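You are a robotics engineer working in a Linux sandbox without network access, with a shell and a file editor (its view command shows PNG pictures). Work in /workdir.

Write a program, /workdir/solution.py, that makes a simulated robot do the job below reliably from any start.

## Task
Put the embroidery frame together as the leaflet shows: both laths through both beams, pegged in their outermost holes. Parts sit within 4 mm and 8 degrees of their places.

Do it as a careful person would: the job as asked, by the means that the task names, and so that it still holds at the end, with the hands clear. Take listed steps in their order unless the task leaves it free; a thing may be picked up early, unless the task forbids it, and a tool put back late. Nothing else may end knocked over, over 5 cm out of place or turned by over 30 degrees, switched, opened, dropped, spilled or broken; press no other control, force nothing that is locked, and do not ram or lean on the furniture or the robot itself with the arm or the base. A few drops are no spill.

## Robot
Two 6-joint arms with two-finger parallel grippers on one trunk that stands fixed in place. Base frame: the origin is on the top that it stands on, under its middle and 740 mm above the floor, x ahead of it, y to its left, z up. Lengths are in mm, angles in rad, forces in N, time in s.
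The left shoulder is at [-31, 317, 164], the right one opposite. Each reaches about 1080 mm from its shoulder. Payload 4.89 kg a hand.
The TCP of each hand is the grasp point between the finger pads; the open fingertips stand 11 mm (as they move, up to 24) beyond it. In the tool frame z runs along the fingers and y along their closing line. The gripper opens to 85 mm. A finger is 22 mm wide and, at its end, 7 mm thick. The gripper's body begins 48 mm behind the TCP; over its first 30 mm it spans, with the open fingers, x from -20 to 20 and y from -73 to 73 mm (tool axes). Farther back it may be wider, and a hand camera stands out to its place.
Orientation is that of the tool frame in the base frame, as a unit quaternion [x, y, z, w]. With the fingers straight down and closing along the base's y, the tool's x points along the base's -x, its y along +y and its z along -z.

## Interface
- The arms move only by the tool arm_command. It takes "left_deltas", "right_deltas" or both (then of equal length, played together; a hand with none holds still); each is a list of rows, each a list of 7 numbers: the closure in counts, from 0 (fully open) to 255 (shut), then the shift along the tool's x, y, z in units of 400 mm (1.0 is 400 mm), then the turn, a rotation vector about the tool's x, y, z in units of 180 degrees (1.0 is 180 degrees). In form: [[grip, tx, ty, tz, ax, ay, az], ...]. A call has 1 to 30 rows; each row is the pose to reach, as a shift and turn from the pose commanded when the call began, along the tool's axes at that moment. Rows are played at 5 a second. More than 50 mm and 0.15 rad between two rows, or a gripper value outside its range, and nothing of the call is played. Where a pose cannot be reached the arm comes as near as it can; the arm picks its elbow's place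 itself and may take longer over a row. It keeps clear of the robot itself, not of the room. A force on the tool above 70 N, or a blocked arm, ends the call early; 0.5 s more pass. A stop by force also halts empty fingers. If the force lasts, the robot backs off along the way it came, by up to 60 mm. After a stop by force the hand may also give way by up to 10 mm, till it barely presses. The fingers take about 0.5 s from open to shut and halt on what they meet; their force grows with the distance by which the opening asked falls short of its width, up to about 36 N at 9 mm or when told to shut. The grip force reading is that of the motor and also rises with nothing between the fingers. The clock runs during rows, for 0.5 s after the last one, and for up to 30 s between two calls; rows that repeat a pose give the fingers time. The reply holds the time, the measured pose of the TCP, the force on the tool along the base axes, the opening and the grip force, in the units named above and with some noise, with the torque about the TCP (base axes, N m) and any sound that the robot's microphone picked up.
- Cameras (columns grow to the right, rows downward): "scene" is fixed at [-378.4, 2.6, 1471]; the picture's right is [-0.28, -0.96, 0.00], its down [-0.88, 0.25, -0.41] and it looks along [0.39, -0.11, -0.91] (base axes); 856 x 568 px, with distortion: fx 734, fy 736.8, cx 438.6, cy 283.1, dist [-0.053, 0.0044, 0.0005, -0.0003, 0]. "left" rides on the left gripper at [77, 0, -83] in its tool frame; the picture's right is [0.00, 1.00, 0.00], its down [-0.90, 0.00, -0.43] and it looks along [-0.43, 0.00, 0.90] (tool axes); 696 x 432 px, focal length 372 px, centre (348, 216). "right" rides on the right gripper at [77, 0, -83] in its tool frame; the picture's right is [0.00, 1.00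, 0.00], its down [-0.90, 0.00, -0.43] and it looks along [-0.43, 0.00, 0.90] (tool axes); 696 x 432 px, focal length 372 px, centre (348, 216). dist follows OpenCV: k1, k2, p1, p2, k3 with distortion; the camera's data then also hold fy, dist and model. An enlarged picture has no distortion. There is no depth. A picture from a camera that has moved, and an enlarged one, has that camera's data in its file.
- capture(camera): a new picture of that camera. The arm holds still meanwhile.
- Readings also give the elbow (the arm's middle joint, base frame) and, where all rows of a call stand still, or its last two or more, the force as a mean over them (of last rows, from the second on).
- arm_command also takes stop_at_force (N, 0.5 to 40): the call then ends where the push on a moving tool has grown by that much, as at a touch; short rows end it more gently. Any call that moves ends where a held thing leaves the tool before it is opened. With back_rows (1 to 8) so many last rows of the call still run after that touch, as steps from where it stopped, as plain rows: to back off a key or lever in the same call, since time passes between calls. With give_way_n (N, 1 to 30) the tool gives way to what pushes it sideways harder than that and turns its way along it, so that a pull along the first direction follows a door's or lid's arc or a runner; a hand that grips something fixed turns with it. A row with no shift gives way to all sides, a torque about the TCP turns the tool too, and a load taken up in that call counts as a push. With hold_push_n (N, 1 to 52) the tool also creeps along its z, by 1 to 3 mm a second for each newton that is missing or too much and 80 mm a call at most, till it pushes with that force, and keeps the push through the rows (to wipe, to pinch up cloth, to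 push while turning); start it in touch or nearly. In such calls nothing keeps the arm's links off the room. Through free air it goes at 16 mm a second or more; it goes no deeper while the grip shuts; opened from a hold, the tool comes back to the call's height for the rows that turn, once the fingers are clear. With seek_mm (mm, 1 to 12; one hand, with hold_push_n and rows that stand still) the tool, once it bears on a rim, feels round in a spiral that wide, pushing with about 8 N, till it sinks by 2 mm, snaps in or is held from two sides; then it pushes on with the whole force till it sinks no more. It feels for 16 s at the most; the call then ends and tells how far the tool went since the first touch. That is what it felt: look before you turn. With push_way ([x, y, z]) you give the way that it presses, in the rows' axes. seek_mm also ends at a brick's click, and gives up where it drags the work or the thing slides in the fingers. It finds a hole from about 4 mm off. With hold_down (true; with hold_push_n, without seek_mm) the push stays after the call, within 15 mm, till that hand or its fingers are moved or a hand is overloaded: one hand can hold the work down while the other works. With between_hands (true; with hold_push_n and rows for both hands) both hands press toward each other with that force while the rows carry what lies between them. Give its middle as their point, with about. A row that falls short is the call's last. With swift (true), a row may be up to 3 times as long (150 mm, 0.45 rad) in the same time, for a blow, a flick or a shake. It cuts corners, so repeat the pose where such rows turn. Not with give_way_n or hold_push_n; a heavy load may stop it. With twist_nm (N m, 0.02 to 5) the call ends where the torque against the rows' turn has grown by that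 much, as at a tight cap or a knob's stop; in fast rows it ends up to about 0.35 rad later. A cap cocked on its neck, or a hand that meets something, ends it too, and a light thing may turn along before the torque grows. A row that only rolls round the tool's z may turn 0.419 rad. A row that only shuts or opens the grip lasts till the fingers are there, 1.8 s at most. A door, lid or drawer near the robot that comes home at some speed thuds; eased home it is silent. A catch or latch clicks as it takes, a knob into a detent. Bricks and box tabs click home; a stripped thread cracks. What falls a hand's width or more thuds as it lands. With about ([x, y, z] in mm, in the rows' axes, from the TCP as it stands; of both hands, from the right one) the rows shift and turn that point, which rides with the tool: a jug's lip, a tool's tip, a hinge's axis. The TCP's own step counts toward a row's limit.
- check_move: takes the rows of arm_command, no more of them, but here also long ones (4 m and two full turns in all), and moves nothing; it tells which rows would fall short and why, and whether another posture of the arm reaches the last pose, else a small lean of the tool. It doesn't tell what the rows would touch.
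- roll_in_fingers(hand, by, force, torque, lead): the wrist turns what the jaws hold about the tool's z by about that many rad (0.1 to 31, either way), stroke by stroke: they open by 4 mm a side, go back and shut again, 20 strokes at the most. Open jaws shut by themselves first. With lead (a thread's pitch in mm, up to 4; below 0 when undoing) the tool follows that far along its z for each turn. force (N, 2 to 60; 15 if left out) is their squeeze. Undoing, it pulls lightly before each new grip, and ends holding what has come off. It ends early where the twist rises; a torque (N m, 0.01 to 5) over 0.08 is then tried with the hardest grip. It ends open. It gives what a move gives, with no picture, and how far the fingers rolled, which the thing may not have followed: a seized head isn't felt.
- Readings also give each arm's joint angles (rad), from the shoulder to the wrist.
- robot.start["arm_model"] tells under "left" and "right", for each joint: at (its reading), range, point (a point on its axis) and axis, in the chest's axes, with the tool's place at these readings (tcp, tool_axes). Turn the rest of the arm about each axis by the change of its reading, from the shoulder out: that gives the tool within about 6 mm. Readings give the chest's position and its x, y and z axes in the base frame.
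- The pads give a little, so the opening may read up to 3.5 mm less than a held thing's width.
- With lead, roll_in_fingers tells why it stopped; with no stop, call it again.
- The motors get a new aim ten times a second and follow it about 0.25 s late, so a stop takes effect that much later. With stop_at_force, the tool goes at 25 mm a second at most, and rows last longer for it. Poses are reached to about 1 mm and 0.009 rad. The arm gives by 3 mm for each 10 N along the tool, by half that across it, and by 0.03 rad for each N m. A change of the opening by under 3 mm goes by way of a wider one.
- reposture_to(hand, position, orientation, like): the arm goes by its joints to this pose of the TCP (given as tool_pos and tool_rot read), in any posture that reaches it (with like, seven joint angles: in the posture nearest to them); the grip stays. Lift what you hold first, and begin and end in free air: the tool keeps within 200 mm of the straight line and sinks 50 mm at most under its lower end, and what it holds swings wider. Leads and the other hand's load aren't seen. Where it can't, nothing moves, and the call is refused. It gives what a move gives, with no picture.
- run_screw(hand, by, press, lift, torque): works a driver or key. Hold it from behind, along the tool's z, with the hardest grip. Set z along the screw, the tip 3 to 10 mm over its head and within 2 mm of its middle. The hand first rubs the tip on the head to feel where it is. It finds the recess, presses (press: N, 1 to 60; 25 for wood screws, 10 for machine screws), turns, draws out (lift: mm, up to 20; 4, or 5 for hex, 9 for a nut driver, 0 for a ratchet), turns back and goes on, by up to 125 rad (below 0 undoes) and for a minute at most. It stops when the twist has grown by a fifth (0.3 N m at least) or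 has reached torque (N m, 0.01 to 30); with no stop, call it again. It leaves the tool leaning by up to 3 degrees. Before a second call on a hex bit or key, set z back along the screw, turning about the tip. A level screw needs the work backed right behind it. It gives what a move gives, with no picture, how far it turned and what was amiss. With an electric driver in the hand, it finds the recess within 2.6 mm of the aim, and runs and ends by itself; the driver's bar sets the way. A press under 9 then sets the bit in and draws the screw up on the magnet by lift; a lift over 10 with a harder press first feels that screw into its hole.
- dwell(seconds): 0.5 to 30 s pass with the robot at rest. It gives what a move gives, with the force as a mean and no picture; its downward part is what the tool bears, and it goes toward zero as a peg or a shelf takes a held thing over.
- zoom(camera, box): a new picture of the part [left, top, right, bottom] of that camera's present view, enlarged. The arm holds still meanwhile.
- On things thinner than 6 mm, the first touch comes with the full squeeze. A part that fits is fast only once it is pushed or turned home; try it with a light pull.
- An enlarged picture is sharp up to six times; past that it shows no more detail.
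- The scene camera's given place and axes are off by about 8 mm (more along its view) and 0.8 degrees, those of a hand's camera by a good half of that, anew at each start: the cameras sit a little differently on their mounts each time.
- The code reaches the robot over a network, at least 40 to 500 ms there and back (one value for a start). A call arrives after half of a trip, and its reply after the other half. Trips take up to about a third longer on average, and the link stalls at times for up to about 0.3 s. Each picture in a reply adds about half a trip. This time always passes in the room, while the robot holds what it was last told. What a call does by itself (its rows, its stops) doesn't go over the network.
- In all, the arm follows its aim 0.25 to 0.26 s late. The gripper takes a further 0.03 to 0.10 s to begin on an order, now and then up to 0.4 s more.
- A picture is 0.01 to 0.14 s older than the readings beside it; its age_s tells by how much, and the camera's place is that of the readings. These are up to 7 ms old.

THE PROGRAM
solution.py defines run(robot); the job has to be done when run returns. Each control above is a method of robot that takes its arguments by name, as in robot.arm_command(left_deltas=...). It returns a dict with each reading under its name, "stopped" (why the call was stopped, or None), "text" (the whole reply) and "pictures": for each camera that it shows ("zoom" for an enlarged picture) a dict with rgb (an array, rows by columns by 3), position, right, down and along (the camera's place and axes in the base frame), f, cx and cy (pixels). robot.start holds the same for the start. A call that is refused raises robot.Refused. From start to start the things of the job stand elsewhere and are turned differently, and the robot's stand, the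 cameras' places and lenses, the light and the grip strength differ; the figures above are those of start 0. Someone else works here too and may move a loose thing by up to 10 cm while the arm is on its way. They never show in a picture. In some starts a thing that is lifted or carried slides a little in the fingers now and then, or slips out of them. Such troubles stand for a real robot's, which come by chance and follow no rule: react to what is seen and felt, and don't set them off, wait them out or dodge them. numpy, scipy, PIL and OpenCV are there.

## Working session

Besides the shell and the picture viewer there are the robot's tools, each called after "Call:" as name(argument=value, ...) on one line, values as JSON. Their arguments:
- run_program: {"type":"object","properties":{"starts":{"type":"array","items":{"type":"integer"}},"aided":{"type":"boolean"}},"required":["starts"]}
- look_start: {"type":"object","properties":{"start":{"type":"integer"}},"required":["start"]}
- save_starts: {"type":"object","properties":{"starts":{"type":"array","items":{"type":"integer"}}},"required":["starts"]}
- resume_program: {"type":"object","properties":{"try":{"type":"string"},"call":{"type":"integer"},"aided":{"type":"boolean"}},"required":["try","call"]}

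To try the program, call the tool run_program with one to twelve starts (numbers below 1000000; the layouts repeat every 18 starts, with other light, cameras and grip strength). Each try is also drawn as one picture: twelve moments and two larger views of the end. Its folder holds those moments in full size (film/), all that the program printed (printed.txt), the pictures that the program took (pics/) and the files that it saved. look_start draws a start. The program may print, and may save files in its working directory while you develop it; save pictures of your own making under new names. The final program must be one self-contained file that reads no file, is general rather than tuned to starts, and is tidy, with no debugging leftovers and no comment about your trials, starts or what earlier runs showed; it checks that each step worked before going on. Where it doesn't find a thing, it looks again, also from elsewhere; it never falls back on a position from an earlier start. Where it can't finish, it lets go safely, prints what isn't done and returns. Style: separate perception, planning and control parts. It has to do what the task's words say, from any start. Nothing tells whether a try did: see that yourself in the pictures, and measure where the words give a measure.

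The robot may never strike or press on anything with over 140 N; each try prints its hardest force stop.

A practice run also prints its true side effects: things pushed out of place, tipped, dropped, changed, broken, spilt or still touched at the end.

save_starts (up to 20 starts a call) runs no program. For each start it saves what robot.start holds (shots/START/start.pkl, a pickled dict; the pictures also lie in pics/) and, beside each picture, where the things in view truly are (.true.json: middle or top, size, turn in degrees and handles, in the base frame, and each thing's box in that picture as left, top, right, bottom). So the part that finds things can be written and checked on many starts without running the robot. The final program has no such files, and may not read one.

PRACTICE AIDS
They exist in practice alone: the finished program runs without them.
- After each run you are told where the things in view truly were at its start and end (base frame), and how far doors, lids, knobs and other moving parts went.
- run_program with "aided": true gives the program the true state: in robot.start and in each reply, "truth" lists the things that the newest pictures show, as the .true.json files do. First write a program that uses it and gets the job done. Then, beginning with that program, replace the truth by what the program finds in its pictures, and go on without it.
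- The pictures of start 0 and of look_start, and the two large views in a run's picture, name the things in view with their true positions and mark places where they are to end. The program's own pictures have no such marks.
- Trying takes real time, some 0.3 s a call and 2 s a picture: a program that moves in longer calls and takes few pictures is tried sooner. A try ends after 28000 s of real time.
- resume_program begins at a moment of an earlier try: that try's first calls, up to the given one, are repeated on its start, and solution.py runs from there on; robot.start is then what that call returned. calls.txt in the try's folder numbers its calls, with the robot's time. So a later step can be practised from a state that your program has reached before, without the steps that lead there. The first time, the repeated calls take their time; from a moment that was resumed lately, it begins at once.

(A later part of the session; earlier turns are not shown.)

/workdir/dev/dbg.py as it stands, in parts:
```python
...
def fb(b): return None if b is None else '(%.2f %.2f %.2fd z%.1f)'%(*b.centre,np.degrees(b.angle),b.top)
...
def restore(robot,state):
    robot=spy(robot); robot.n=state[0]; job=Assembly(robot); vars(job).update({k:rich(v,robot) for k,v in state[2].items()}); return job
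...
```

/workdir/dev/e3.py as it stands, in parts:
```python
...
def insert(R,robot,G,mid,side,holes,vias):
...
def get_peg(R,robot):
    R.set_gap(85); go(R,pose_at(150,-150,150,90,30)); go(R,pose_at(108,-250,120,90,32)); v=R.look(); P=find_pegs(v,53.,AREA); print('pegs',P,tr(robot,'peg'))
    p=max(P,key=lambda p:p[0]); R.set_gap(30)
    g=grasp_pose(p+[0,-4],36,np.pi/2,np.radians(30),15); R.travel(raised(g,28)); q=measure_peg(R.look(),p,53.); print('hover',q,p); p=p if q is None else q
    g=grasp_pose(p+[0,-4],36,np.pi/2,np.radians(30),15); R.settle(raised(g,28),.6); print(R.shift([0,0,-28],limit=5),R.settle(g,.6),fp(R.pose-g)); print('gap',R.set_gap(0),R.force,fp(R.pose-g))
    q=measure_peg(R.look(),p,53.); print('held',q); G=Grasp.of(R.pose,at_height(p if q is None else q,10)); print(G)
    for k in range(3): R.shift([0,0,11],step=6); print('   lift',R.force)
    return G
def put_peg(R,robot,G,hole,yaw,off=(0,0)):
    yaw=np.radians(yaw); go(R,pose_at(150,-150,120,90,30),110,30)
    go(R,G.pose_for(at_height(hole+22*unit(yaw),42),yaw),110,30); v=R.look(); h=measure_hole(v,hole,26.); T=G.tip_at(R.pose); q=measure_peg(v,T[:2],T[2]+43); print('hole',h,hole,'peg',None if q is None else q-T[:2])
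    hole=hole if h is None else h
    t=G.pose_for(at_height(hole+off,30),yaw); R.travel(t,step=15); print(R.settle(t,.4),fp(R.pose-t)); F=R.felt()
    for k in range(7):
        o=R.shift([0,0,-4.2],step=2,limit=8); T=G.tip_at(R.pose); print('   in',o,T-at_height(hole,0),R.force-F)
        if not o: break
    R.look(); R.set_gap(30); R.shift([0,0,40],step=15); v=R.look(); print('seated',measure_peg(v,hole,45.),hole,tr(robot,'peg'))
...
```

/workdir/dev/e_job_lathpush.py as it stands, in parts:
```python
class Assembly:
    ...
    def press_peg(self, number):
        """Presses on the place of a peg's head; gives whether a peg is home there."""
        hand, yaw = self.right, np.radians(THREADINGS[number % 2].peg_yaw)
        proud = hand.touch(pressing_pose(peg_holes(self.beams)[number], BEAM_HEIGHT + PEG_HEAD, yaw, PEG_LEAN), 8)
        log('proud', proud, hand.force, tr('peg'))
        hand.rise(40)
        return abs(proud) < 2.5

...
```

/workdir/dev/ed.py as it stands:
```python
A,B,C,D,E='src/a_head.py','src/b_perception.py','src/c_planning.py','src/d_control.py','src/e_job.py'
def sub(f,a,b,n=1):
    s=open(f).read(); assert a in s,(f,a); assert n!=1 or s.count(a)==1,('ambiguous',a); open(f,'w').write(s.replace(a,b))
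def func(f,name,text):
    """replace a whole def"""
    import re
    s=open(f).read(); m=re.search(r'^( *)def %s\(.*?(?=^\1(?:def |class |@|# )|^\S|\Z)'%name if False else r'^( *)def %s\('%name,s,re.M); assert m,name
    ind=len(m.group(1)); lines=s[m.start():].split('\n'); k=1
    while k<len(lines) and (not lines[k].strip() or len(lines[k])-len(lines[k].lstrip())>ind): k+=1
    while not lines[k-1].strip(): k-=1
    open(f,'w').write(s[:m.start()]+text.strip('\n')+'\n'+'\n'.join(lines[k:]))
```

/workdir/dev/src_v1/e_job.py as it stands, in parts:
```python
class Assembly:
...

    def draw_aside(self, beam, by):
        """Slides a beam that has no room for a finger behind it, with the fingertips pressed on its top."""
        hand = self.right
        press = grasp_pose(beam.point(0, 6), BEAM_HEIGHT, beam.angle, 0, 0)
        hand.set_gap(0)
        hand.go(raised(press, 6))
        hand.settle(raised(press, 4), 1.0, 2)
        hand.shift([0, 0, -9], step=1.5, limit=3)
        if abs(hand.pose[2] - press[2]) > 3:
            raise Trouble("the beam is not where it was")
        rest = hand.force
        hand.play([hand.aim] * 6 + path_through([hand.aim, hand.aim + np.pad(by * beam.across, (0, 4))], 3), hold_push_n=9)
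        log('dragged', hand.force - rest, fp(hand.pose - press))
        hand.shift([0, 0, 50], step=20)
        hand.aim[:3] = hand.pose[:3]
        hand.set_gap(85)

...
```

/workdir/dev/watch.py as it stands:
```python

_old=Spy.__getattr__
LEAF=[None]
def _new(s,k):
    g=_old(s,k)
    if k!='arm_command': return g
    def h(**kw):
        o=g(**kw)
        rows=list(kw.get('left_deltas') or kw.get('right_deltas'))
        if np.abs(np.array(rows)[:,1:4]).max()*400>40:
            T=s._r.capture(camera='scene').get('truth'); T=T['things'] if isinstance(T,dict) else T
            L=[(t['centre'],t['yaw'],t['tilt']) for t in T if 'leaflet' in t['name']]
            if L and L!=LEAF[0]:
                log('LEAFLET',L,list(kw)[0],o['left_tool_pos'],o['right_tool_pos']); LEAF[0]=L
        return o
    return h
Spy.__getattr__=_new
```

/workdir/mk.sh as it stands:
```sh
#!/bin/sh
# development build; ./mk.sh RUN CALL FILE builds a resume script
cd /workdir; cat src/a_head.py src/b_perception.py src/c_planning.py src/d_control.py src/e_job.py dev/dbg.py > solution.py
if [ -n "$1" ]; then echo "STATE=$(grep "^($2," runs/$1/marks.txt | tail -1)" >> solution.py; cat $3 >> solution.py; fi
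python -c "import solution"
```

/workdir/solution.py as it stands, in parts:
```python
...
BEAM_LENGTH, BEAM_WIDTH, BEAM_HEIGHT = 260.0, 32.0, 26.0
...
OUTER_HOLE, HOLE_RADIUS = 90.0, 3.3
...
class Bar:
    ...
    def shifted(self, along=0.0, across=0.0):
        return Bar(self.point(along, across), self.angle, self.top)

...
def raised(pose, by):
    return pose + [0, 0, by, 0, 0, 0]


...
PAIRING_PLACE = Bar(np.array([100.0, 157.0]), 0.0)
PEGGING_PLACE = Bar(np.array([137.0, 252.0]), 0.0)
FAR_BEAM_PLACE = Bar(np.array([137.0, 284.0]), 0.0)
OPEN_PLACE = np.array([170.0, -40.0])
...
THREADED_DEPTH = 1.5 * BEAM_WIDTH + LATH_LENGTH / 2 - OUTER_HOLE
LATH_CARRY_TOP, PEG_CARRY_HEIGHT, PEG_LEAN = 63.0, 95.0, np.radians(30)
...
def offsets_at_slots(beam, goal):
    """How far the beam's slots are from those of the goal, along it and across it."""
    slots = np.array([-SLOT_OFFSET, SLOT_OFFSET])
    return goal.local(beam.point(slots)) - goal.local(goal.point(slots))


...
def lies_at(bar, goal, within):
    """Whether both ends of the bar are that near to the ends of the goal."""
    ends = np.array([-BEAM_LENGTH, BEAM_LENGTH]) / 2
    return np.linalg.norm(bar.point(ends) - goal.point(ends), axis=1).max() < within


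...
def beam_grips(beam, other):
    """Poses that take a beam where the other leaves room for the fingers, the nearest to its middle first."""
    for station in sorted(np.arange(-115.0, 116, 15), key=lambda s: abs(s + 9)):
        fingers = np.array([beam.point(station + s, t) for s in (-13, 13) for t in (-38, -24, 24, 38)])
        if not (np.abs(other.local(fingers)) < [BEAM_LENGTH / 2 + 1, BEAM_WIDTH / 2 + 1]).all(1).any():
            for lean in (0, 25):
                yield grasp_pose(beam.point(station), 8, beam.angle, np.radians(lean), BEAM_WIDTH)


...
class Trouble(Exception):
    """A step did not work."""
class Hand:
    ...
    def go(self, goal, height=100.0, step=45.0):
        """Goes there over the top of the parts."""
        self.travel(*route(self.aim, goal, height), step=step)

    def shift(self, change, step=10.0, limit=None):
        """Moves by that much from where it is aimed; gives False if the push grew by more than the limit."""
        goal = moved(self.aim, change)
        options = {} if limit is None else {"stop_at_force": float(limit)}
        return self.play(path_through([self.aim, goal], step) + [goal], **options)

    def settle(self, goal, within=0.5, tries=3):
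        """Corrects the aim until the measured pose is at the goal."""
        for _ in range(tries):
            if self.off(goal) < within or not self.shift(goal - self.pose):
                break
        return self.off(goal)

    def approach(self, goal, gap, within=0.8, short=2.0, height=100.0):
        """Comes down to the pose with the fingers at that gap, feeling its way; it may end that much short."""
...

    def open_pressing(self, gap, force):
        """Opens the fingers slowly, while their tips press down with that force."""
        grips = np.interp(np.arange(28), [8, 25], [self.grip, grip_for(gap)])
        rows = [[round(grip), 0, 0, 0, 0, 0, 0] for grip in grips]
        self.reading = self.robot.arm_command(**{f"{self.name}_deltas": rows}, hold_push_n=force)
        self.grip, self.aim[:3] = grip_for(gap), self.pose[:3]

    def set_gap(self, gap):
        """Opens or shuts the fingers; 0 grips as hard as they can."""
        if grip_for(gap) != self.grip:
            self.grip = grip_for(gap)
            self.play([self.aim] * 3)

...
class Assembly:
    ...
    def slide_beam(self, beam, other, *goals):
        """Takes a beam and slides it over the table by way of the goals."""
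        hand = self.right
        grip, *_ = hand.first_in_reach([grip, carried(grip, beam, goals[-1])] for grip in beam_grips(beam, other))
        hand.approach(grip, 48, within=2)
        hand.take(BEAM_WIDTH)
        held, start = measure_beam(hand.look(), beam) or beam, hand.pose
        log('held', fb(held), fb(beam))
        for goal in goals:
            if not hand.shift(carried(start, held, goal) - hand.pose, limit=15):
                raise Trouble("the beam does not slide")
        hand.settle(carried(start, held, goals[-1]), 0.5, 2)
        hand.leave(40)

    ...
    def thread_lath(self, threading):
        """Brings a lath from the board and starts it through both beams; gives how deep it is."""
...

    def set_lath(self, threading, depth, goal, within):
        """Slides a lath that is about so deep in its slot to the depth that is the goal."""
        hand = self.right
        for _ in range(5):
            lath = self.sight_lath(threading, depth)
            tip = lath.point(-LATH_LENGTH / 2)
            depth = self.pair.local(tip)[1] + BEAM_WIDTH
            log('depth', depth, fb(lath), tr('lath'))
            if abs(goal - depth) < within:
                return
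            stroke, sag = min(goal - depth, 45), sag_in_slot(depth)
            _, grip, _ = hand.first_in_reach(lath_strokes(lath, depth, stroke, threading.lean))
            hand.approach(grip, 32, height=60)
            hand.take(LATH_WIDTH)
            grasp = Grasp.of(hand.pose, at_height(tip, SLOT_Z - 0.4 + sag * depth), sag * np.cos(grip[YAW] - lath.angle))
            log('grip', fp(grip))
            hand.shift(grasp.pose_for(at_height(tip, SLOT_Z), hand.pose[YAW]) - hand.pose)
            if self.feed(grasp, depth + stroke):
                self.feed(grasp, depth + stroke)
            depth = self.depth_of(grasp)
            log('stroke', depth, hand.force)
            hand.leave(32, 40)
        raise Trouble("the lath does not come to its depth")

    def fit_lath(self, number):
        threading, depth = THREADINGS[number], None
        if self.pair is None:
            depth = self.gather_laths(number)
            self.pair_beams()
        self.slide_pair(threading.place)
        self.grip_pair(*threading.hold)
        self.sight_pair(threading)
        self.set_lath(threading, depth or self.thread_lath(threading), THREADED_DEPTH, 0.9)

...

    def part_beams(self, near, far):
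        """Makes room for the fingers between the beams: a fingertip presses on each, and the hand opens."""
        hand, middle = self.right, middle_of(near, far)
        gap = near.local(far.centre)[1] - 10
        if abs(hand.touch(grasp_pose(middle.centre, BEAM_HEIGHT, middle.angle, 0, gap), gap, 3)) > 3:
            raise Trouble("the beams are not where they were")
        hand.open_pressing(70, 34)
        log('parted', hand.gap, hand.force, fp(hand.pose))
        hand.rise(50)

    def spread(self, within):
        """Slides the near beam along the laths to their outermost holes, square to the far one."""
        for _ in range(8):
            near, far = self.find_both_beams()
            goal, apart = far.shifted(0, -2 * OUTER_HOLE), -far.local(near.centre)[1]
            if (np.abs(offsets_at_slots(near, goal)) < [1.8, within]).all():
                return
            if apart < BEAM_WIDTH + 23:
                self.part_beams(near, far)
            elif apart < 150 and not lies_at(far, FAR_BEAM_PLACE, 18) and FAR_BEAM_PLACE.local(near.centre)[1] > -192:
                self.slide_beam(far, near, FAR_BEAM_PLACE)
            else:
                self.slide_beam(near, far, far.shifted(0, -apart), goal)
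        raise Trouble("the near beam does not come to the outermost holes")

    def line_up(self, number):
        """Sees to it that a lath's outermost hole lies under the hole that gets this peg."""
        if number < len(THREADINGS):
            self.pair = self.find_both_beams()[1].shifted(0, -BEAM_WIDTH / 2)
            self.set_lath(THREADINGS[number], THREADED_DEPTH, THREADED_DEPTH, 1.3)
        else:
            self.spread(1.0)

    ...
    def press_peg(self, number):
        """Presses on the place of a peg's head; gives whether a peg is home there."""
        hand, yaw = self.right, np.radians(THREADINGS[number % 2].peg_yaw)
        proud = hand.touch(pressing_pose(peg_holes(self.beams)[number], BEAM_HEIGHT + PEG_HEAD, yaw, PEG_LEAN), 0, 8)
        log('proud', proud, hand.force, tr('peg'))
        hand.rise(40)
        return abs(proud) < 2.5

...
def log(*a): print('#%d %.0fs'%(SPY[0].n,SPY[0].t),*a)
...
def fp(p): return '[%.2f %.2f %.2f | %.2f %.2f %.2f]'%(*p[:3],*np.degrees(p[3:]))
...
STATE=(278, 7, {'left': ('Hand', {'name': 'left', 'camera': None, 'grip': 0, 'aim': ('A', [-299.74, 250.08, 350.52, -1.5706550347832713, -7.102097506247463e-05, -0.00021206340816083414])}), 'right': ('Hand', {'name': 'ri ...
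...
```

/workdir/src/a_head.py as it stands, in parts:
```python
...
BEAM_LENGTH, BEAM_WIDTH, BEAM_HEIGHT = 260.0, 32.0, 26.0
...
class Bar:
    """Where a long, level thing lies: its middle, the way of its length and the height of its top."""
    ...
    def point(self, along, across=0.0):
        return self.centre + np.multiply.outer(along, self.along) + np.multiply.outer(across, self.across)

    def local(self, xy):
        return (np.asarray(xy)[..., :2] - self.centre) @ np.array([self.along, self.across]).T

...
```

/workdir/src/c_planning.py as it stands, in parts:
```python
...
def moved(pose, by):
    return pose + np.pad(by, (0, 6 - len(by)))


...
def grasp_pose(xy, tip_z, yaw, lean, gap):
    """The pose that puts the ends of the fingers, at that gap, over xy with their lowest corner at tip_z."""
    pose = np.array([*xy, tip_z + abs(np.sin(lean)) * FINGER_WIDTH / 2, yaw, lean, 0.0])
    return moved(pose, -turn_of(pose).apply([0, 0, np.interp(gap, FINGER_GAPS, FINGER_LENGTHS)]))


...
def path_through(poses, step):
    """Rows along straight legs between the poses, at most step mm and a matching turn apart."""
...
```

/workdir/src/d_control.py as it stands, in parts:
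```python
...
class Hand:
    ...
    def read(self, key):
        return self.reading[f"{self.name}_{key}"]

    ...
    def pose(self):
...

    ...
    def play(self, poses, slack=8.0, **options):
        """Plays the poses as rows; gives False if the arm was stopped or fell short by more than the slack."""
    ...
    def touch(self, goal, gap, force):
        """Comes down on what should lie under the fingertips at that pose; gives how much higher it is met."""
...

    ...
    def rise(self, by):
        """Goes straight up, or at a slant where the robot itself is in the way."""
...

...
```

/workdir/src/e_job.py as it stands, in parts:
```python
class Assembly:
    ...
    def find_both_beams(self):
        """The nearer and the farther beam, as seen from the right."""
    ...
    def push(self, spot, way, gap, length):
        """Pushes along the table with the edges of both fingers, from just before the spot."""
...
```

Call:
resume_program(try="036_start0", call=278, aided=true)

```text
start 0: the program crashed; ended at 567 s after 14 calls; force stops 0; side effects: none; picture: runs/041_start0/film.png
truly, at the start (base frame, mm): frame beam middle [139.0, 130.0, 13.0], turned -72.0 degrees; frame beam middle [66.0, 288.0, 13.0], turned -81.0 degrees; frame lath middle [108.0, -160.0, 24.0], turned -90.0 degrees; frame lath middle [108.0, -212.0, 24.0], turned -90.0 degrees; brass peg middle [33.0, -270.0, 32.0], turned 90.0 degrees; brass peg middle [83.0, -270.0, 32.0], turned 90.0 degrees; brass peg middle [133.0, -270.0, 32.0], turned 90.0 degrees; brass peg middle [183.0, -270.0, 32.0], turned 90.0 degrees; frame leaflet middle [403.0, -11.0, 133.0], turned -83.0 degrees; yellow t-shirt middle [322.0, -444.0, 9.0], its own corners (two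 of the hem, then the upper outer ends) [[388.0, -323.0, 2.0], [381.0, -325.0, 16.0], [459.0, -425.0, 9.0], [468.0, -435.0, 10.0]], the middle of its top edge [226.0, -347.0, 23.0], 32% lying open
truly, at the end (base frame, mm): frame beam middle [139.0, 245.0, 13.0], turned -87.0 degrees; frame beam middle [136.0, 280.0, 13.0], turned -87.0 degrees; frame lath middle [48.0, 185.0, 12.0], turned -176.0 degrees; frame lath middle [237.0, 194.0, 12.0], turned -176.0 degrees; brass peg middle [33.0, -270.0, 32.0], turned 90.0 degrees; brass peg middle [42.0, 275.0, 24.0], turned 18.0 degrees; brass peg middle [231.0, 285.0, 24.0], turned -102.0 degrees; pink scarf middle [345.0, 508.0, 18.0], its own corners [[384.0, 483.0, 1.0], [445.0, 590.0, 1.0], [250.0, 601.0, 1.0], [216.0, 441.0, 1.0]], 37% lying open; frame leaflet middle [403.0, -11.0, 133.0], turned -83.0 degrees
#281 487s beams (138.26 242.17 0.95d z26.0) (137.39 274.20 0.96d z26.0) rel [-0.34 32.04] <138 242 13 y-89 t0> <137 274 13 y-89 t0>
#286 496s STOP right [136.10 259.60 50.20 | 0.57 0.23 0.11] for [136.29 260.21 42.77 | 0.58 0.23 -0.02] 0 (right hand): the force on the tool changed by as much as [-0.1 -1.1  0.1]
#287 560s parted 88.0 [ 0.1 -3.2 34.4] [137.50 261.70 -0.40 | 0.69 -0.35 -0.34]
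#288 562s STOP right [135.90 257.80 36.20 | 0.69 0.11 -0.34] for [137.50 261.70 49.60 | 0.58 0.23 -0.02]  [-0.1 -1.9  5.4]
#292 567s beams (138.95 244.54 2.92d z26.0) (136.08 279.94 3.10d z26.0) rel [-1.06 35.5 ] <139 245 13 y-87 t0> <136 280 13 y-87 t0>
Traceback (most recent call last):
  File "solution.py", line 1544, in run
    job.slide_beam(near, far, far.shifted(0, far.local(near.centre)[1]), far.shifted(0,-180)); job.find_both_beams()
    ~~~~~~~~~~~~~~^^^^^^^^^^^^^^^^^^^^^^^^^^^^^^^^^^^^^^^^^^^^^^^^^^^^^^^^^^^^^^^^^^^^^^^^^^^
  File "solution.py", line 1082, in slide_beam
    grip, *_ = hand.first_in_reach([grip, carried(grip, beam, goals[-1])] for grip in beam_grips(beam, other))
               ~~~~~~~~~~~~~~~~~~~^^^^^^^^^^^^^^^^^^^^^^^^^^^^^^^^^^^^^^^^^^^^^^^^^^^^^^^^^^^^^^^^^^^^^^^^^^^^
  File "solution.py", line 903, in first_in_reach
    raise Trouble(f"the {self.name} hand has no way to take the part")
<run_path>.Trouble: the right hand has no way to take the part
```

```bash
cd /workdir && cat > dev/x.py <<'EOF'
def drag(job,beam,by,yaw,gap,force,off=0):
    hand=job.right
    press=grasp_pose(beam.point(0,off),BEAM_HEIGHT,beam.angle+yaw,0,gap)
    hand.touch(press,gap,3)
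    hand.play([hand.aim]*6+path_through([hand.aim,moved(hand.aim,by*beam.across)],3),hold_push_n=force)
    f=hand.force; hand.aim[:3]=hand.pose[:3]; hand.rise(50); return f
def run(robot):
    global log
    job=restore(robot,STATE); R=job.right; say=log; log=lambda *a:None
    near,far=job.find_both_beams()
    for k in range(2):
      for which,yaw,gap,force in ((0,0,0,12),(1,0,0,12),(0,-np.pi/2,70,14),(1,-np.pi/2,70,14)):
        f=drag(job,(near,far)[which],(-24,24)[which],yaw,gap,force)
        n,fa=job.find_both_beams()
        say('which',which,'gap',gap,'near',near.local(n.centre),'%.1f'%np.degrees(n.angle-near.angle),'far',far.local(fa.centre),'%.1f'%np.degrees(fa.angle-far.angle),'room %.1f'%(n.local(fa.centre)[1]-32),f,fb(n))
        room=n.local(fa.centre)[1]-32
        if fa.centre[1]<280: job.push(n.point(0,-16),n.across,85,room+max(3,276-fa.centre[1]))
        else: job.push(fa.point(0,16),-n.across,85,room+3)
        near,far=job.find_both_beams()
        say('    closed',fb(near),fb(far))
EOF
./mk.sh 036_start0 278 dev/x.py
```

```text
(no output)
```

Call:
resume_program(try="036_start0", call=278, aided=true)

```text
start 0: the program crashed; ended at 541 s after 30 calls; force stops 0; side effects: none; picture: runs/042_start0/film.png
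truly, at the start (base frame, mm): frame beam middle [139.0, 130.0, 13.0], turned -72.0 degrees; frame beam middle [66.0, 288.0, 13.0], turned -81.0 degrees; frame lath middle [108.0, -160.0, 24.0], turned -90.0 degrees; frame lath middle [108.0, -212.0, 24.0], turned -90.0 degrees; brass peg middle [33.0, -270.0, 32.0], turned 90.0 degrees; brass peg middle [83.0, -270.0, 32.0], turned 90.0 degrees; brass peg middle [133.0, -270.0, 32.0], turned 90.0 degrees; brass peg middle [183.0, -270.0, 32.0], turned 90.0 degrees; frame leaflet middle [403.0, -11.0, 133.0], turned -83.0 degrees; yellow t-shirt middle [322.0, -444.0, 9.0], its own corners (two of the hem, then the upper outer ends) [[388.0, -323.0, 2.0], [381.0, -325.0, 16.0], [459.0, -425.0, 9.0], [468.0, -435.0, 10.0]], the middle of its top edge [226.0, -347.0, 23.0], 32% lying open
truly, at the end (base frame, mm): frame beam middle [139.0, 237.0, 13.0], turned -91.0 degrees; frame beam middle [139.0, 292.0, 13.0], turned -88.0 degrees; frame lath middle [44.0, 198.0, 12.0], turned 180.0 degrees; frame lath middle [234.0, 204.0, 12.0], turned 180.0 degrees; brass peg middle [45.0, 289.0, 24.0], turned -41.0 degrees; brass peg middle [234.0, 295.0, 24.0], turned -92.0 degrees; pink scarf middle [345.0, 508.0, 18.0], its own corners [[384.0, 483.0, 1.0], [445.0, 590.0, 1.0], [250.0, 601.0, 1.0], [216.0, 441.0, 1.0]], 37% lying open; frame leaflet middle [403.0, -11.0, 133.0], turned -83.0 degrees
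#290 504s which 0 gap 0 near [ -0.4 -22.3] -2.3 far [  0.82 -13.41] -0.7 room 8.9 [ 0.1  4.4 12.1] (138.24 219.87 -1.37d z26.0)
#297 519s     closed (138.60 236.42 -1.20d z26.0) (138.66 268.45 -1.18d z26.0)
#307 538s which 1 gap 0 near [0.25 0.32] 0.1 far [ 0.55 23.39] 3.1 room 23.1 [ 0.3 -6.1 13.5] (138.86 236.73 -1.13d z26.0)
Traceback (most recent call last):
  File "solution.py", line 1558, in run
    else: job.push(fa.point(0,16),-n.across,85,room+3)
          ~~~~~~~~^^^^^^^^^^^^^^^^^^^^^^^^^^^^^^^^^^^^
  File "solution.py", line 1097, in push
    hand.approach(start, gap, within=2)
    ~~~~~~~~~~~~~^^^^^^^^^^^^^^^^^^^^^^
  File "solution.py", line 940, in approach
    self.go(raised(goal, 28), height)
    ~~~~~~~^^^^^^^^^^^^^^^^^^^^^^^^^^
  File "solution.py", line 922, in go
    self.travel(*route(self.aim, goal, height), step=step)
    ~~~~~~~~~~~^^^^^^^^^^^^^^^^^^^^^^^^^^^^^^^^^^^^^^^^^^^
  File "solution.py", line 917, in travel
    raise Trouble(self.reading["stopped"] or f"the {self.name} arm does not reach {np.round(goals[-1][:3])}")
<run_path>.Trouble: the right arm does not reach [140. 325.  44.]
```

```bash
cd /workdir && python - <<'EOF'
s=open('dev/x.py').read()
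s=s[:s.index('    for k in range(2):')]+'''    for k in range(3):
      for yaw,gap,force,by in ((-np.pi/2,70,16,32),(0,0,14,26)):
        f=drag(job,far,by,yaw,gap,force)
        n,fa=job.find_both_beams()
        say('gap',gap,'near',near.local(n.centre),'%.1f'%np.degrees(n.angle-near.angle),'far',far.local(fa.centre),'%.1f'%np.degrees(fa.angle-far.angle),'room %.1f'%(n.local(fa.centre)[1]-32),f,fb(n))
        room=n.local(fa.centre)[1]-32
        drag(job,Bar(fa.centre,n.angle),-room-max(2,n.centre[1]-232),-np.pi/2,70,16)
        near,far=job.find_both_beams()
        say('    closed',fb(near),fb(far))
'''
open('dev/x.py','w').write(s)
EOF
./mk.sh 036_start0 278 dev/x.py
```

```text
(no output)
```

Call:
resume_program(try="036_start0", call=278, aided=true)

```text
start 0: the program crashed; ended at 550 s after 37 calls; force stops 0; side effects: none; picture: runs/043_start0/film.png
truly, at the start (base frame, mm): frame beam middle [139.0, 130.0, 13.0], turned -72.0 degrees; frame beam middle [66.0, 288.0, 13.0], turned -81.0 degrees; frame lath middle [108.0, -160.0, 24.0], turned -90.0 degrees; frame lath middle [108.0, -212.0, 24.0], turned -90.0 degrees; brass peg middle [33.0, -270.0, 32.0], turned 90.0 degrees; brass peg middle [83.0, -270.0, 32.0], turned 90.0 degrees; brass peg middle [133.0, -270.0, 32.0], turned 90.0 degrees; brass peg middle [183.0, -270.0, 32.0], turned 90.0 degrees; frame leaflet middle [403.0, -11.0, 133.0], turned -83.0 degrees; yellow t-shirt middle [322.0, -444.0, 9.0], its own corners (two of the hem, then the upper outer ends) [[388.0, -323.0, 2.0], [381.0, -325.0, 16.0], [459.0, -425.0, 9.0], [468.0, -435.0, 10.0]], the middle of its top edge [226.0, -347.0, 23.0], 32% lying open
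truly, at the end (base frame, mm): frame beam middle [139.0, 243.0, 13.0], turned -89.0 degrees; frame beam middle [137.0, 304.0, 13.0], turned -87.0 degrees; frame lath middle [46.0, 207.0, 12.0], turned -178.0 degrees; frame lath middle [236.0, 218.0, 12.0], turned -178.0 degrees; brass peg middle [33.0, -270.0, 32.0], turned 90.0 degrees; brass peg middle [43.0, 298.0, 24.0], turned -27.0 degrees; brass peg middle [232.0, 308.0, 24.0], turned -92.0 degrees; pink scarf middle [345.0, 508.0, 18.0], its own corners [[384.0, 483.0, 1.0], [445.0, 590.0, 1.0], [250.0, 601.0, 1.0], [216.0, 441.0, 1.0]], 37% lying open; frame leaflet middle [403.0, -11.0, 133.0], turned -83.0 degrees
#292 508s gap 70 near [-0.02 -0.09] -0.0 far [0.58 7.58] -0.1 room 7.7 [-0.9 -4.8 16.4] (138.24 242.08 0.92d z26.0)
#302 525s     closed (138.23 242.02 0.93d z26.0) (137.63 281.70 0.90d z26.0)
#313 545s gap 0 near [1.11 0.77] 0.0 far [-0.05 21.73] 2.4 room 28.6 [-1.6 -3.7 13.3] (139.32 242.81 0.96d z26.0)
Traceback (most recent call last):
  File "solution.py", line 1557, in run
    drag(job,Bar(fa.centre,n.angle),-room-max(2,n.centre[1]-232),-np.pi/2,70,16)
    ~~~~^^^^^^^^^^^^^^^^^^^^^^^^^^^^^^^^^^^^^^^^^^^^^^^^^^^^^^^^^^^^^^^^^^^^^^^^
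  File "solution.py", line 1544, in drag
    hand.touch(press,gap,3)
    ~~~~~~~~~~^^^^^^^^^^^^^
  File "solution.py", line 952, in touch
    self.go(raised(goal, 13), 90)
    ~~~~~~~^^^^^^^^^^^^^^^^^^^^^^
  File "solution.py", line 922, in go
    self.travel(*route(self.aim, goal, height), step=step)
    ~~~~~~~~~~~^^^^^^^^^^^^^^^^^^^^^^^^^^^^^^^^^^^^^^^^^^^
  File "solution.py", line 917, in travel
    raise Trouble(self.reading["stopped"] or f"the {self.name} arm does not reach {np.round(goals[-1][:3])}")
<run_path>.Trouble: the right arm does not reach [137. 303.  55.]
```

```bash
cd /workdir && python - <<'EOF'
import sys; sys.path.insert(0,'dev')
from ed import *
func(E,'part_beams','''
    def draw_aside(self, beam, by):
        """Slides a beam that has no room for a finger beside it, with the fingertips pressed on its top."""
        hand = self.right
        if abs(hand.touch(grasp_pose(beam.centre, BEAM_HEIGHT, beam.angle, 0, 0), 3)) > 3:
            raise Trouble("the beam is not where it was")
        hand.drag(by * beam.across, 14)
        log('dragged', hand.force, fp(hand.pose))
        hand.rise(50)
''')
func(E,'spread','''
    def spread(self, within):
        """Slides the near beam along the laths to their outermost holes, square to the far one."""
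        for _ in range(10):
            near, far = self.find_both_beams()
            goal, apart = far.shifted(0, -2 * OUTER_HOLE), -far.local(near.centre)[1]
            if (np.abs(offsets_at_slots(near, goal)) < [1.8, within]).all():
                return
            if apart < BEAM_WIDTH + 20:
                way = 1 if far.centre[1] < FAR_BEAM_PLACE.centre[1] else -1
                self.draw_aside(far if way > 0 else near, way * (BEAM_WIDTH + 27 - apart))
            elif apart < 150 and not lies_at(far, FAR_BEAM_PLACE, 6) and FAR_BEAM_PLACE.local(near.centre)[1] > -192:
                self.slide_beam(far, near, FAR_BEAM_PLACE)
            else:
                self.slide_beam(near, far, far.shifted(0, -apart), goal)
        raise Trouble("the near beam does not come to the outermost holes")
''')
sub(E,'yaw, PEG_LEAN), 0, 8)','yaw, PEG_LEAN), 8)')
func(D,'touch','''
    def touch(self, goal, force):
        """Comes down with shut fingers on what should lie under them at that pose; gives how much higher it is met."""
        self.set_gap(0)
        self.go(raised(goal, 13), 90)
        self.settle(raised(goal, 13), 0.8, 2)
        self.shift([0, 0, -19], step=1.5, limit=force)
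        return self.pose[2] - goal[2]
''')
func(D,'open_pressing','''
    def drag(self, change, force):
        """Moves by that much while it presses down with that force."""
        self.play([self.aim] * 6 + path_through([self.aim, moved(self.aim, change)], 3), hold_push_n=force)
        self.aim[:3] = self.pose[:3]
''')
sub(E,'hand.approach(grip, 48, within=2)','hand.approach(grip, 41, within=1.5)')
sub(C,'(-38, -24, 24, 38)','(-34, -20, 20, 34)')
sub(C,'[137.0, 252.0]','[137.0, 250.0]')
sub(C,'[137.0, 284.0]','[137.0, 290.0]')
sub(E,'''    def set_lath(self, threading, depth, goal, within):
        """Slides a lath that is about so deep in its slot to the depth that is the goal."""''','''    def set_lath(self, threading, depth, within):
        """Slides the lath until its outermost hole lies under the hole of the far beam."""''')
sub(E,'if abs(goal - depth) < within:','if abs(THREADED_DEPTH - depth) < within:')
sub(E,'min(goal - depth, 45)','min(THREADED_DEPTH - depth, 45)')
sub(E,'depth or self.thread_lath(threading), THREADED_DEPTH, 0.9)','depth or self.thread_lath(threading), 0.9)')
sub(E,'THREADED_DEPTH, THREADED_DEPTH, 1.3)','THREADED_DEPTH, 1.3)')
EOF
./mk.sh; cat dev/watch.py >> solution.py
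```

```text
(no output)
```

Call:
run_program(starts=[0,1], aided=true)

```text
start 0: the program ran to its end; ended at 805 s after 582 calls; force stops 0; side effects: none; picture: runs/044_start0/film.png
truly, at the start (base frame, mm): frame beam middle [139.0, 130.0, 13.0], turned -72.0 degrees; frame beam middle [66.0, 288.0, 13.0], turned -81.0 degrees; frame lath middle [108.0, -160.0, 24.0], turned -90.0 degrees; frame lath middle [108.0, -212.0, 24.0], turned -90.0 degrees; brass peg middle [33.0, -270.0, 32.0], turned 90.0 degrees; brass peg middle [83.0, -270.0, 32.0], turned 90.0 degrees; brass peg middle [133.0, -270.0, 32.0], turned 90.0 degrees; brass peg middle [183.0, -270.0, 32.0], turned 90.0 degrees; frame leaflet middle [403.0, -11.0, 133.0], turned -83.0 degrees; yellow t-shirt middle [322.0, -444.0, 9.0], its own corners (two of the hem, then the upper outer ends) [[388.0, -323.0, 2.0], [381.0, -325.0, 16.0], [459.0, -425.0, 9.0], [468.0, -435.0, 10.0]], the middle of its top edge [226.0, -347.0, 23.0], 32% lying open
truly, at the end (base frame, mm): frame beam middle [138.0, 232.0, 13.0], turned -90.0 degrees; frame beam middle [138.0, 265.0, 13.0], turned -90.0 degrees; frame lath middle [42.0, 175.0, 12.0], turned 179.0 degrees; frame lath middle [234.0, 175.0, 12.0], turned -180.0 degrees; brass peg middle [33.0, -270.0, 32.0], turned 90.0 degrees; brass peg middle [83.0, -270.0, 32.0], turned 90.0 degrees; brass peg middle [133.0, -270.0, 32.0], turned 90.0 degrees; brass peg middle [163.0, -45.0, 7.0], turned 178.0 degrees; frame leaflet middle [390.0, -70.0, 133.0], turned -84.0 degrees; lath board middle [108.0, -215.0, 17.0], turned -90.0 degrees
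3s pegs {2: array([ 133.32, -270.34]), 1: array([  82.96, -270.32]), 0: array([  33.44, -270.28])} <33 -270 32 y90 t0> <83 -270 32 y90 t0> <133 -270 32 y90 t0> <163 -45 7 y178 t90>
#407 715s pegs {2: array([ 133.32, -270.34]), 1: array([  82.96, -270.32]), 0: array([  33.44, -270.28])} <33 -270 32 y90 t0> <83 -270 32 y90 t0> <133 -270 32 y90 t0> <163 -45 7 y178 t90>
#409 717s pegs {2: array([ 133.32, -270.34]), 1: array([  82.96, -270.32]), 0: array([  33.44, -270.28])} <33 -270 32 y90 t0> <83 -270 32 y90 t0> <133 -270 32 y90 t0> <163 -45 7 y178 t90>
#413 731s proud -6.811404610069644 [ 0.5  0.  -0.1] <33 -270 32 y90 t0> <83 -270 32 y90 t0> <133 -270 32 y90 t0> <163 -45 7 y178 t90>
#426 749s peg fit 0.23 4
#426 749s fallen [162.4  -55.87] Rod(tip=array([163.21, -23.34,   4.85]), way=array([ 0.02,  0.99, -0.12])) <33 -270 32 y90 t0> <83 -270 32 y90 t0> <163 -45 7 y178 t90>
Trouble: the right hand has no way to take the part
#427 749s TROUBLE <138 232 13 y-90 t0> <138 265 13 y-90 t0> <42 175 12 y179 t1> <234 175 12 y-180 t1> <33 -270 32 y90 t0> <83 -270 32 y90 t0> <163 -45 7 y178 t90>
#430 754s beams (137.75 232.27 -0.00d z26.0) (138.18 264.32 0.09d z26.0) rel [ 0.43 32.04] <138 232 13 y-90 t0> <138 265 13 y-90 t0>
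#432 759s depth 83.82267928840758 (233.47 175.29 -89.68d z16.0) <42 175 12 y179 t1> <234 175 12 y-180 t1>
#434 766s pegs {2: array([ 133.12, -270.24]), 1: array([  83.28, -270.12]), 0: array([  33.5 , -270.14])} <33 -270 32 y90 t0> <83 -270 32 y90 t0> <133 -270 32 y90 t0> <163 -45 7 y178 t90>
#436 768s pegs {2: array([ 133.12, -270.24]), 1: array([  83.28, -270.12]), 0: array([  33.5 , -270.14])} <33 -270 32 y90 t0> <83 -270 32 y90 t0> <133 -270 32 y90 t0> <163 -45 7 y178 t90>
#438 770s pegs {2: array([ 133.12, -270.24]), 1: array([  83.28, -270.12]), 0: array([  33.5 , -270.14])} <33 -270 32 y90 t0> <83 -270 32 y90 t0> <133 -270 32 y90 t0> <163 -45 7 y178 t90>
#442 783s proud -4.4114046100696385 [ 0.1 -0.1  0.2] <33 -270 32 y90 t0> <83 -270 32 y90 t0> <133 -270 32 y90 t0> <163 -45 7 y178 t90>
#455 802s peg fit 0.19 4
#455 802s fallen [162.21 -55.52] Rod(tip=array([163.08, -23.69,   2.79]), way=array([ 0.01,  0.98, -0.19])) <33 -270 32 y90 t0> <83 -270 32 y90 t0> <163 -45 7 y178 t90>
Trouble: the right hand has no way to take the part
#456 802s TROUBLE <138 232 13 y-90 t0> <138 265 13 y-90 t0> <42 175 12 y179 t1> <234 175 12 y-180 t1> <33 -270 32 y90 t0> <83 -270 32 y90 t0> <163 -45 7 y178 t90>
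Not done: peg 1, peg 2, peg 3, peg 4, the last check

start 1: the program ran to its end; ended at 640 s after 439 calls; force stops 0; side effects: none; picture: runs/044_start1/film.png
truly, at the start (base frame, mm): frame beam middle [82.0, 149.0, 13.0], turned -111.0 degrees; frame beam middle [127.0, 298.0, 13.0], turned -89.0 degrees; frame lath middle [108.0, -160.0, 24.0], turned -90.0 degrees; frame lath middle [108.0, -212.0, 24.0], turned -90.0 degrees; brass peg middle [33.0, -270.0, 32.0], turned 90.0 degrees; brass peg middle [83.0, -270.0, 32.0], turned 90.0 degrees; brass peg middle [133.0, -270.0, 32.0], turned 90.0 degrees; brass peg middle [183.0, -270.0, 32.0], turned 90.0 degrees; frame leaflet middle [410.0, 156.0, 133.0], turned -98.0 degrees; yellow t-shirt middle [322.0, -444.0, 9.0], its own corners (two of the hem, then the upper outer ends) [[388.0, -323.0, 2.0], [381.0, -324.0, 16.0], [459.0, -425.0, 9.0], [468.0, -435.0, 10.0]], the middle of its top edge [226.0, -347.0, 23.0], 32% lying open
truly, at the end (base frame, mm): frame beam middle [137.0, 111.0, 13.0], turned -90.0 degrees; frame beam middle [137.0, 291.0, 13.0], turned -90.0 degrees; frame lath middle [42.0, 201.0, 13.0], turned 180.0 degrees; frame lath middle [232.0, 202.0, 13.0], turned 180.0 degrees; brass peg middle [42.0, 110.0, 24.0], turned -30.0 degrees; brass peg middle [232.0, 112.0, 24.0], turned -89.0 degrees; brass peg middle [41.0, 291.0, 24.0], turned -29.0 degrees; brass peg middle [232.0, 291.0, 24.0], turned -90.0 degrees; frame leaflet middle [410.0, 156.0, 133.0], turned -98.0 degrees; pink scarf middle [345.0, 508.0, 18.0], its own corners [[384.0, 483.0, 1.0], [445.0, 590.0, 1.0], [250.0, 601.0, 1.0], [215.0, 441.0, 1.0]], 37% lying open
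7 292 13 y-90 t0>
#284 515s pegs {0: array([  33.38, -269.63]), 1: array([  82.6 , -269.92])} <33 -270 32 y90 t0> <83 -270 32 y90 t0> <41 291 24 y-29 t0>
#294 536s hole [232.62 111.42] [232.32 112.55] tip [231.49  89.51  42.41] <33 -270 32 y90 t0> <231 89 64 y-90 t1> <41 291 24 y-29 t0>
#300 546s STOP right [232.00 104.40 55.10 | -89.69 30.00 0.08] for [231.71 104.23 51.42 | -89.89 29.84 -0.02] 6 (right hand): the force on the tool changed by as much as [1.1 0.1 1. ]
#300 546s    in [-0.72 -0.31  0.01] [1.1 0.1 1. ]
#306 556s STOP right [232.70 112.00 71.00 | -90.18 30.00 0.05] for [231.94 110.88 64.56 | -90.30 30.00 -0.08] 3 (right hand): the force on the tool changed by as much as [-0.3 -0.2  0.9]
#306 556s proud -0.11140461006964131 [-0.3 -0.2  0.9] <33 -270 32 y90 t0> <232 110 24 y-90 t0> <41 290 24 y-29 t0>
#307 558s MARK 8
#310 563s beams (136.70 110.81 -0.15d z26.0) (136.51 291.45 0.28d z26.0) rel [ -0.67 180.64] <137 111 13 y-90 t0> <137 291 13 y-90 t0>
#317 573s held (136.70 111.06 -0.13d z26.0) (136.70 110.81 -0.15d z26.0)
#324 582s beams (137.53 111.47 0.39d z26.0) (136.60 291.65 0.28d z26.0) rel [  0.29 180.18] <138 111 13 y-90 t0> <137 291 13 y-90 t0>
#326 586s pegs {0: array([  33.37, -269.76])} <33 -270 32 y90 t0> <233 112 24 y-89 t0> <41 290 24 y-29 t0>
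#338 609s hole [ 42.34 110.72] [ 42.53 110.82] tip [64.25 99.41 43.52] <64 99 65 y-30 t0> <233 112 24 y-89 t0> <41 290 24 y-29 t0>
#344 619s STOP right [47.50 107.30 54.90 | -29.98 30.14 -0.09] for [48.94 107.11 50.64 | -29.98 29.98 0.22] 6 (right hand): the force on the tool changed by as much as [-0.6 -1.1  1.1]
#344 619s    in [-0.59 -0.01  0.12] [-0.6 -1.1  1.1]
#350 629s STOP right [45.70 110.10 71.20 | -29.98 30.14 -0.09] for [45.62 109.91 64.24 | -30.02 29.87 0.09] 2 (right hand): the force on the tool changed by as much as [-0.3  0.5  0.4]
#350 629s proud 0.08859538993036153 [-0.3  0.5  0.4] <42 110 23 y-30 t0> <232 112 24 y-89 t0> <41 291 24 y-29 t0>
#351 630s MARK 9
#354 634s beams (137.18 111.29 0.41d z26.0) (136.71 291.62 0.28d z26.0) rel [  0.82 180.34] <137 111 13 y-90 t0> <137 291 13 y-90 t0>
#356 636s corners [None, None, None, None] [array([231.71, 292.09]), array([ 41.71, 291.15]), array([232.17, 111.97]), array([ 42.18, 110.61])]
#358 638s corners [array([231.73, 291.36]), array([ 41.62, 290.84]), array([232.23, 111.84]), array([ 41.38, 110.39])] [array([231.71, 292.09]), array([ 41.71, 291.15]), array([232.17, 111.97]), array([ 42.18, 110.61])]
The frame is put together.
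```

```bash
cd /workdir && grep -h LEAFLET runs/044_start0/printed.txt | cut -c1-200; echo; cut -c1-190 runs/044_start0/printed.txt | sed -n '/MARK 4/,$p' | head -42; echo; cut -c1-170 runs/044_start1/printed.txt | sed -n '/MARK 7/,/MARK 8/p' | head -14
```

```text
#2 11s LEAFLET [([403.0, -11.0, 133.0], -83.0, 0)] right_deltas [-300.4, 248.2, 349.4] [279.0, -147.8, 348.8]
#335 586s LEAFLET [([390.0, -70.0, 133.0], -84.0, 0)] right_deltas [-298.8, 250.7, 348.9] [267.3, 296.1, 130.9]

#201 321s MARK 4
#209 346s MARK 5
#211 349s beams (137.56 232.27 0.08d z26.0) (137.95 264.27 0.09d z26.0) rel [ 0.43 32.  ] <138 232 13 y-90 t0> <138 264 13 y-90 t0>
#213 354s depth 83.71100613566234 (233.59 175.13 -89.71d z16.0) <42 175 12 y179 t1> <234 175 12 y-180 t1>
#215 361s pegs {3: array([ 183.08, -270.01]), 2: array([ 133.62, -270.17]), 1: array([  83.23, -270.05]), 0: array([  33.4 , -270.06])} <33 -270 32 y90 t0> <83 -270 32 y90 t0> <133 -270 32 y
#224 381s STOP right [181.00 73.50 93.30 | -90.50 29.51 0.30] for [232.95 236.10 95.30 | -90.00 29.82 0.00]  (right hand): the held thing left the tool; the commanded  [ 0.6 -0.5  0.3]
Trouble: stopped in row 7 (right hand): the held thing left the tool; the commanded pose is now the measured one
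#224 381s TROUBLE <138 232 13 y-90 t0> <138 264 13 y-90 t0> <42 175 12 y179 t1> <234 175 12 y-180 t1> <33 -270 32 y90 t0> <83 -270 32 y90 t0> <133 -270 32 y90 t0> <115 -10 22 y-57 t180>
#228 388s beams (137.70 232.34 0.01d z26.0) (138.20 264.18 0.09d z26.0) rel [ 0.51 31.84] <138 232 13 y-90 t0> <138 264 13 y-90 t0>
#230 393s depth 83.64987356468066 (233.73 174.97 -89.72d z16.0) <42 175 12 y179 t1> <234 175 12 y-180 t1>
#232 400s pegs {1: array([  82.05, -270.49]), 0: array([  33.08, -270.21]), 2: array([ 133.1 , -270.47])} <33 -270 32 y90 t0> <83 -270 32 y90 t0> <133 -270 32 y90 t0>
#234 402s pegs {1: array([  82.05, -270.49]), 0: array([  33.08, -270.21]), 2: array([ 133.1 , -270.47])} <33 -270 32 y90 t0> <83 -270 32 y90 t0> <133 -270 32 y90 t0>
#236 404s pegs {1: array([  82.05, -270.49]), 0: array([  33.08, -270.21]), 2: array([ 133.1 , -270.47])} <33 -270 32 y90 t0> <83 -270 32 y90 t0> <133 -270 32 y90 t0>
#240 417s proud -5.311404610069644 [ 0.2  0.5 -0.2] <33 -270 32 y90 t0> <83 -270 32 y90 t0> <133 -270 32 y90 t0>
#253 436s peg fit 0.44 4
#253 436s fallen [113.84  -6.64] Rod(tip=array([111.53,  -7.32, -14.2 ]), way=array([-0.11,  0.07, -0.99])) <33 -270 32 y90 t0> <83 -270 32 y90 t0> <115 -10 22 y-57 t180>
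#259 448s gripped 14.6 [121.18 -13.00 38.47 | -28.65 30.00 0.00]
#262 456s hole [ 182.92 -270.05] [ 183.09 -270.16] tip [ 183.88 -246.62   52.04] <33 -270 32 y90 t0> <83 -270 32 y90 t0> <133 -270 32 y90 t0> <184 -247 88 y80 t172>
#268 465s STOP right [183.00 -266.90 73.30 | 90.02 21.84 0.33] for [183.75 -265.75 60.02 | 90.13 21.88 0.13] 3 (right hand): the force on the tool changed by as much as [-0.7  0.2  1.5]
#268 465s    in [ 0.37 -0.07  9.5 ] [-0.7  0.2  1.5]
#274 472s pegs {2: array([ 133.18, -270.41]), 1: array([  82.29, -270.46]), 0: array([  33.43, -270.22])} <33 -270 32 y90 t0> <83 -270 32 y90 t0> <133 -270 32 y90 t0> <183 -272 55 y80 t168>
#276 475s pegs {2: array([ 133.18, -270.41]), 1: array([  82.29, -270.46]), 0: array([  33.43, -270.22]), 3: array([ 183.59, -270.58])} <33 -270 32 y90 t0> <83 -270 32 y90 t0> <133 -270 32 y
#288 499s hole [232.57 264.44] [233.2  264.32] tip [233.41 243.83  42.38] <33 -270 32 y90 t0> <83 -270 32 y90 t0> <233 245 88 y-103 t168>
#294 509s STOP right [233.00 258.50 54.80 | -89.95 29.66 -0.52] for [230.78 259.24 52.39 | -89.66 29.79 -0.34] 7 (right hand): the force on the tool changed by as much as [-0.3 -0.5  1. ]
#294 509s    in [ 0.87 -0.24 -0.41] [-0.3 -0.5  1. ]
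#300 520s proud -6.9114046100696385 [-0.7 -0.5  0. ] <33 -270 32 y90 t0> <83 -270 32 y90 t0> <233 329 8 y179 t90>
Trouble: the peg is not home
#301 521s TROUBLE <138 232 13 y-90 t0> <138 265 13 y-90 t0> <42 175 12 y179 t1> <234 175 12 y-180 t1> <33 -270 32 y90 t0> <83 -270 32 y90 t0> <233 329 8 y179 t90>
#305 528s beams (137.97 232.28 0.07d z26.0) (138.32 264.36 0.05d z26.0) rel [ 0.39 32.08] <138 232 13 y-90 t0> <138 265 13 y-90 t0>
#307 532s depth 83.44645463313142 (233.56 174.89 -89.66d z16.0) <42 175 12 y179 t1> <234 175 12 y-180 t1>
#309 539s pegs {2: array([ 132.95, -270.12]), 1: array([  83.11, -270.15]), 0: array([  33.29, -270.19])} <33 -270 32 y90 t0> <83 -270 32 y90 t0> <133 -270 32 y90 t0> <233 329 8 y179 t90>
#311 541s pegs {2: array([ 132.95, -270.12]), 1: array([  83.11, -270.15]), 0: array([  33.29, -270.19])} <33 -270 32 y90 t0> <83 -270 32 y90 t0> <133 -270 32 y90 t0> <233 329 8 y179 t90>
#313 544s pegs {2: array([ 132.95, -270.12]), 1: array([  83.11, -270.15]), 0: array([  33.29, -270.19])} <33 -270 32 y90 t0> <83 -270 32 y90 t0> <133 -270 32 y90 t0> <233 329 8 y179 t90>
#318 558s proud -5.711404610069636 [0.2 0.5 0.6] <33 -270 32 y90 t0> <83 -270 32 y90 t0> <133 -270 32 y90 t0> <233 329 8 y179 t90>
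#335 586s LEAFLET [([390.0, -70.0, 133.0], -84.0, 0)] right_deltas [-298.8, 250.7, 348.9] [267.3, 296.1, 130.9]
#335 586s STOP right [267.30 296.10 130.90 | -31.20 35.35 -1.92] for [264.25 265.93 84.95 | -60.00 45.00 0.00]  (right hand): the arm was blocked (forearm on something ou [-0.3  0.4 -0.1]
#339 589s peg fit 0.38 3
#339 589s fallen [233.14 319.82] Rod(tip=array([232.4 , 342.02,  31.46]), way=array([-0.01,  0.72,  0.69])) <233 329 8 y179 t90>
#346 602s gripped 14.4 [232.87 317.86 25.49 | -88.89 0.00 0.00]
#348 610s STOP right [169.50 -40.80 32.50 | -89.67 -31.51 0.26] for [170.26 -40.08 14.44 | -89.98 -31.51 0.01] 3 (right hand): the force on the tool changed by as much as [-0.7  0.   0.7]
#353 622s pegs {2: array([ 133.46, -270.05]), 1: array([  82.8 , -270.05]), 0: array([  33.4 , -269.96])} <33 -270 32 y90 t0> <83 -270 32 y90 t0> <133 -270 32 y90 t0> <163 -45 7 y178 t90>
#355 624s pegs {2: array([ 133.46, -270.05]), 1: array([  82.8 , -270.05]), 0: array([  33.4 , -269.96])} <33 -270 32 y90 t0> <83 -270 32 y90 t0> <133 -270 32 y90 t0> <163 -45 7 y178 t90>

#245 451s MARK 7
#248 456s beams (135.35 233.76 -0.03d z26.0) (135.62 265.96 -0.01d z26.0) rel [ 0.25 32.2 ] <135 234 13 y-90 t0> <135 266 13 y-90 t0>
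#253 465s STOP right [135.10 266.50 49.70 | 0.11 0.11 -0.11] for [135.60 265.53 43.70 | -0.24 0.00 0.22] 1 (right hand): the force on the tool changed by as much as [ 0.4
#254 469s dragged [ 0.3 -3.1 15.3] [136.50 292.70 49.80 | 0.11 -0.00 -0.23]
#255 470s STOP right [134.90 291.10 91.60 | 0.11 0.11 -0.11] for [136.50 292.70 99.80 | -0.24 0.00 0.22]  [-0.8 -0.4  0.6]
#259 476s NOT FOUND both beams [212.90 250.60 164.10 | 0.36 25.07 -0.55]
#261 478s NOT FOUND both beams [210.60 200.20 232.10 | 0.36 25.07 -0.55]
#263 480s NOT FOUND both beams [149.30 201.00 200.60 | 0.15 25.07 -0.15]
#265 483s beams (135.48 233.72 -0.05d z26.0) (136.41 291.72 0.41d z26.0) rel [ 0.87 58.  ] <136 234 13 y-90 t0> <137 292 13 y-90 t0>
#273 494s held (135.64 233.06 -0.02d z26.0) (135.48 233.72 -0.05d z26.0)
#282 510s beams (137.32 112.03 0.31d z26.0) (136.70 291.75 0.39d z26.0) rel [  0.36 179.72] <137 112 13 y-90 t0> <137 292 13 y-90 t0>
#284 515s pegs {0: array([  33.38, -269.63]), 1: array([  82.6 , -269.92])} <33 -270 32 y90 t0> <83 -270 32 y90 t0> <41 291 24 y-29 t0>
#294 536s hole [232.62 111.42] [232.32 112.55] tip [231.49  89.51  42.41] <33 -270 32 y90 t0> <231 89 64 y-90 t1> <41 291 24 y-29 t0>
#300 546s STOP right [232.00 104.40 55.10 | -89.69 30.00 0.08] for [231.71 104.23 51.42 | -89.89 29.84 -0.02] 6 (right hand): the force on the tool changed by as much as 
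```

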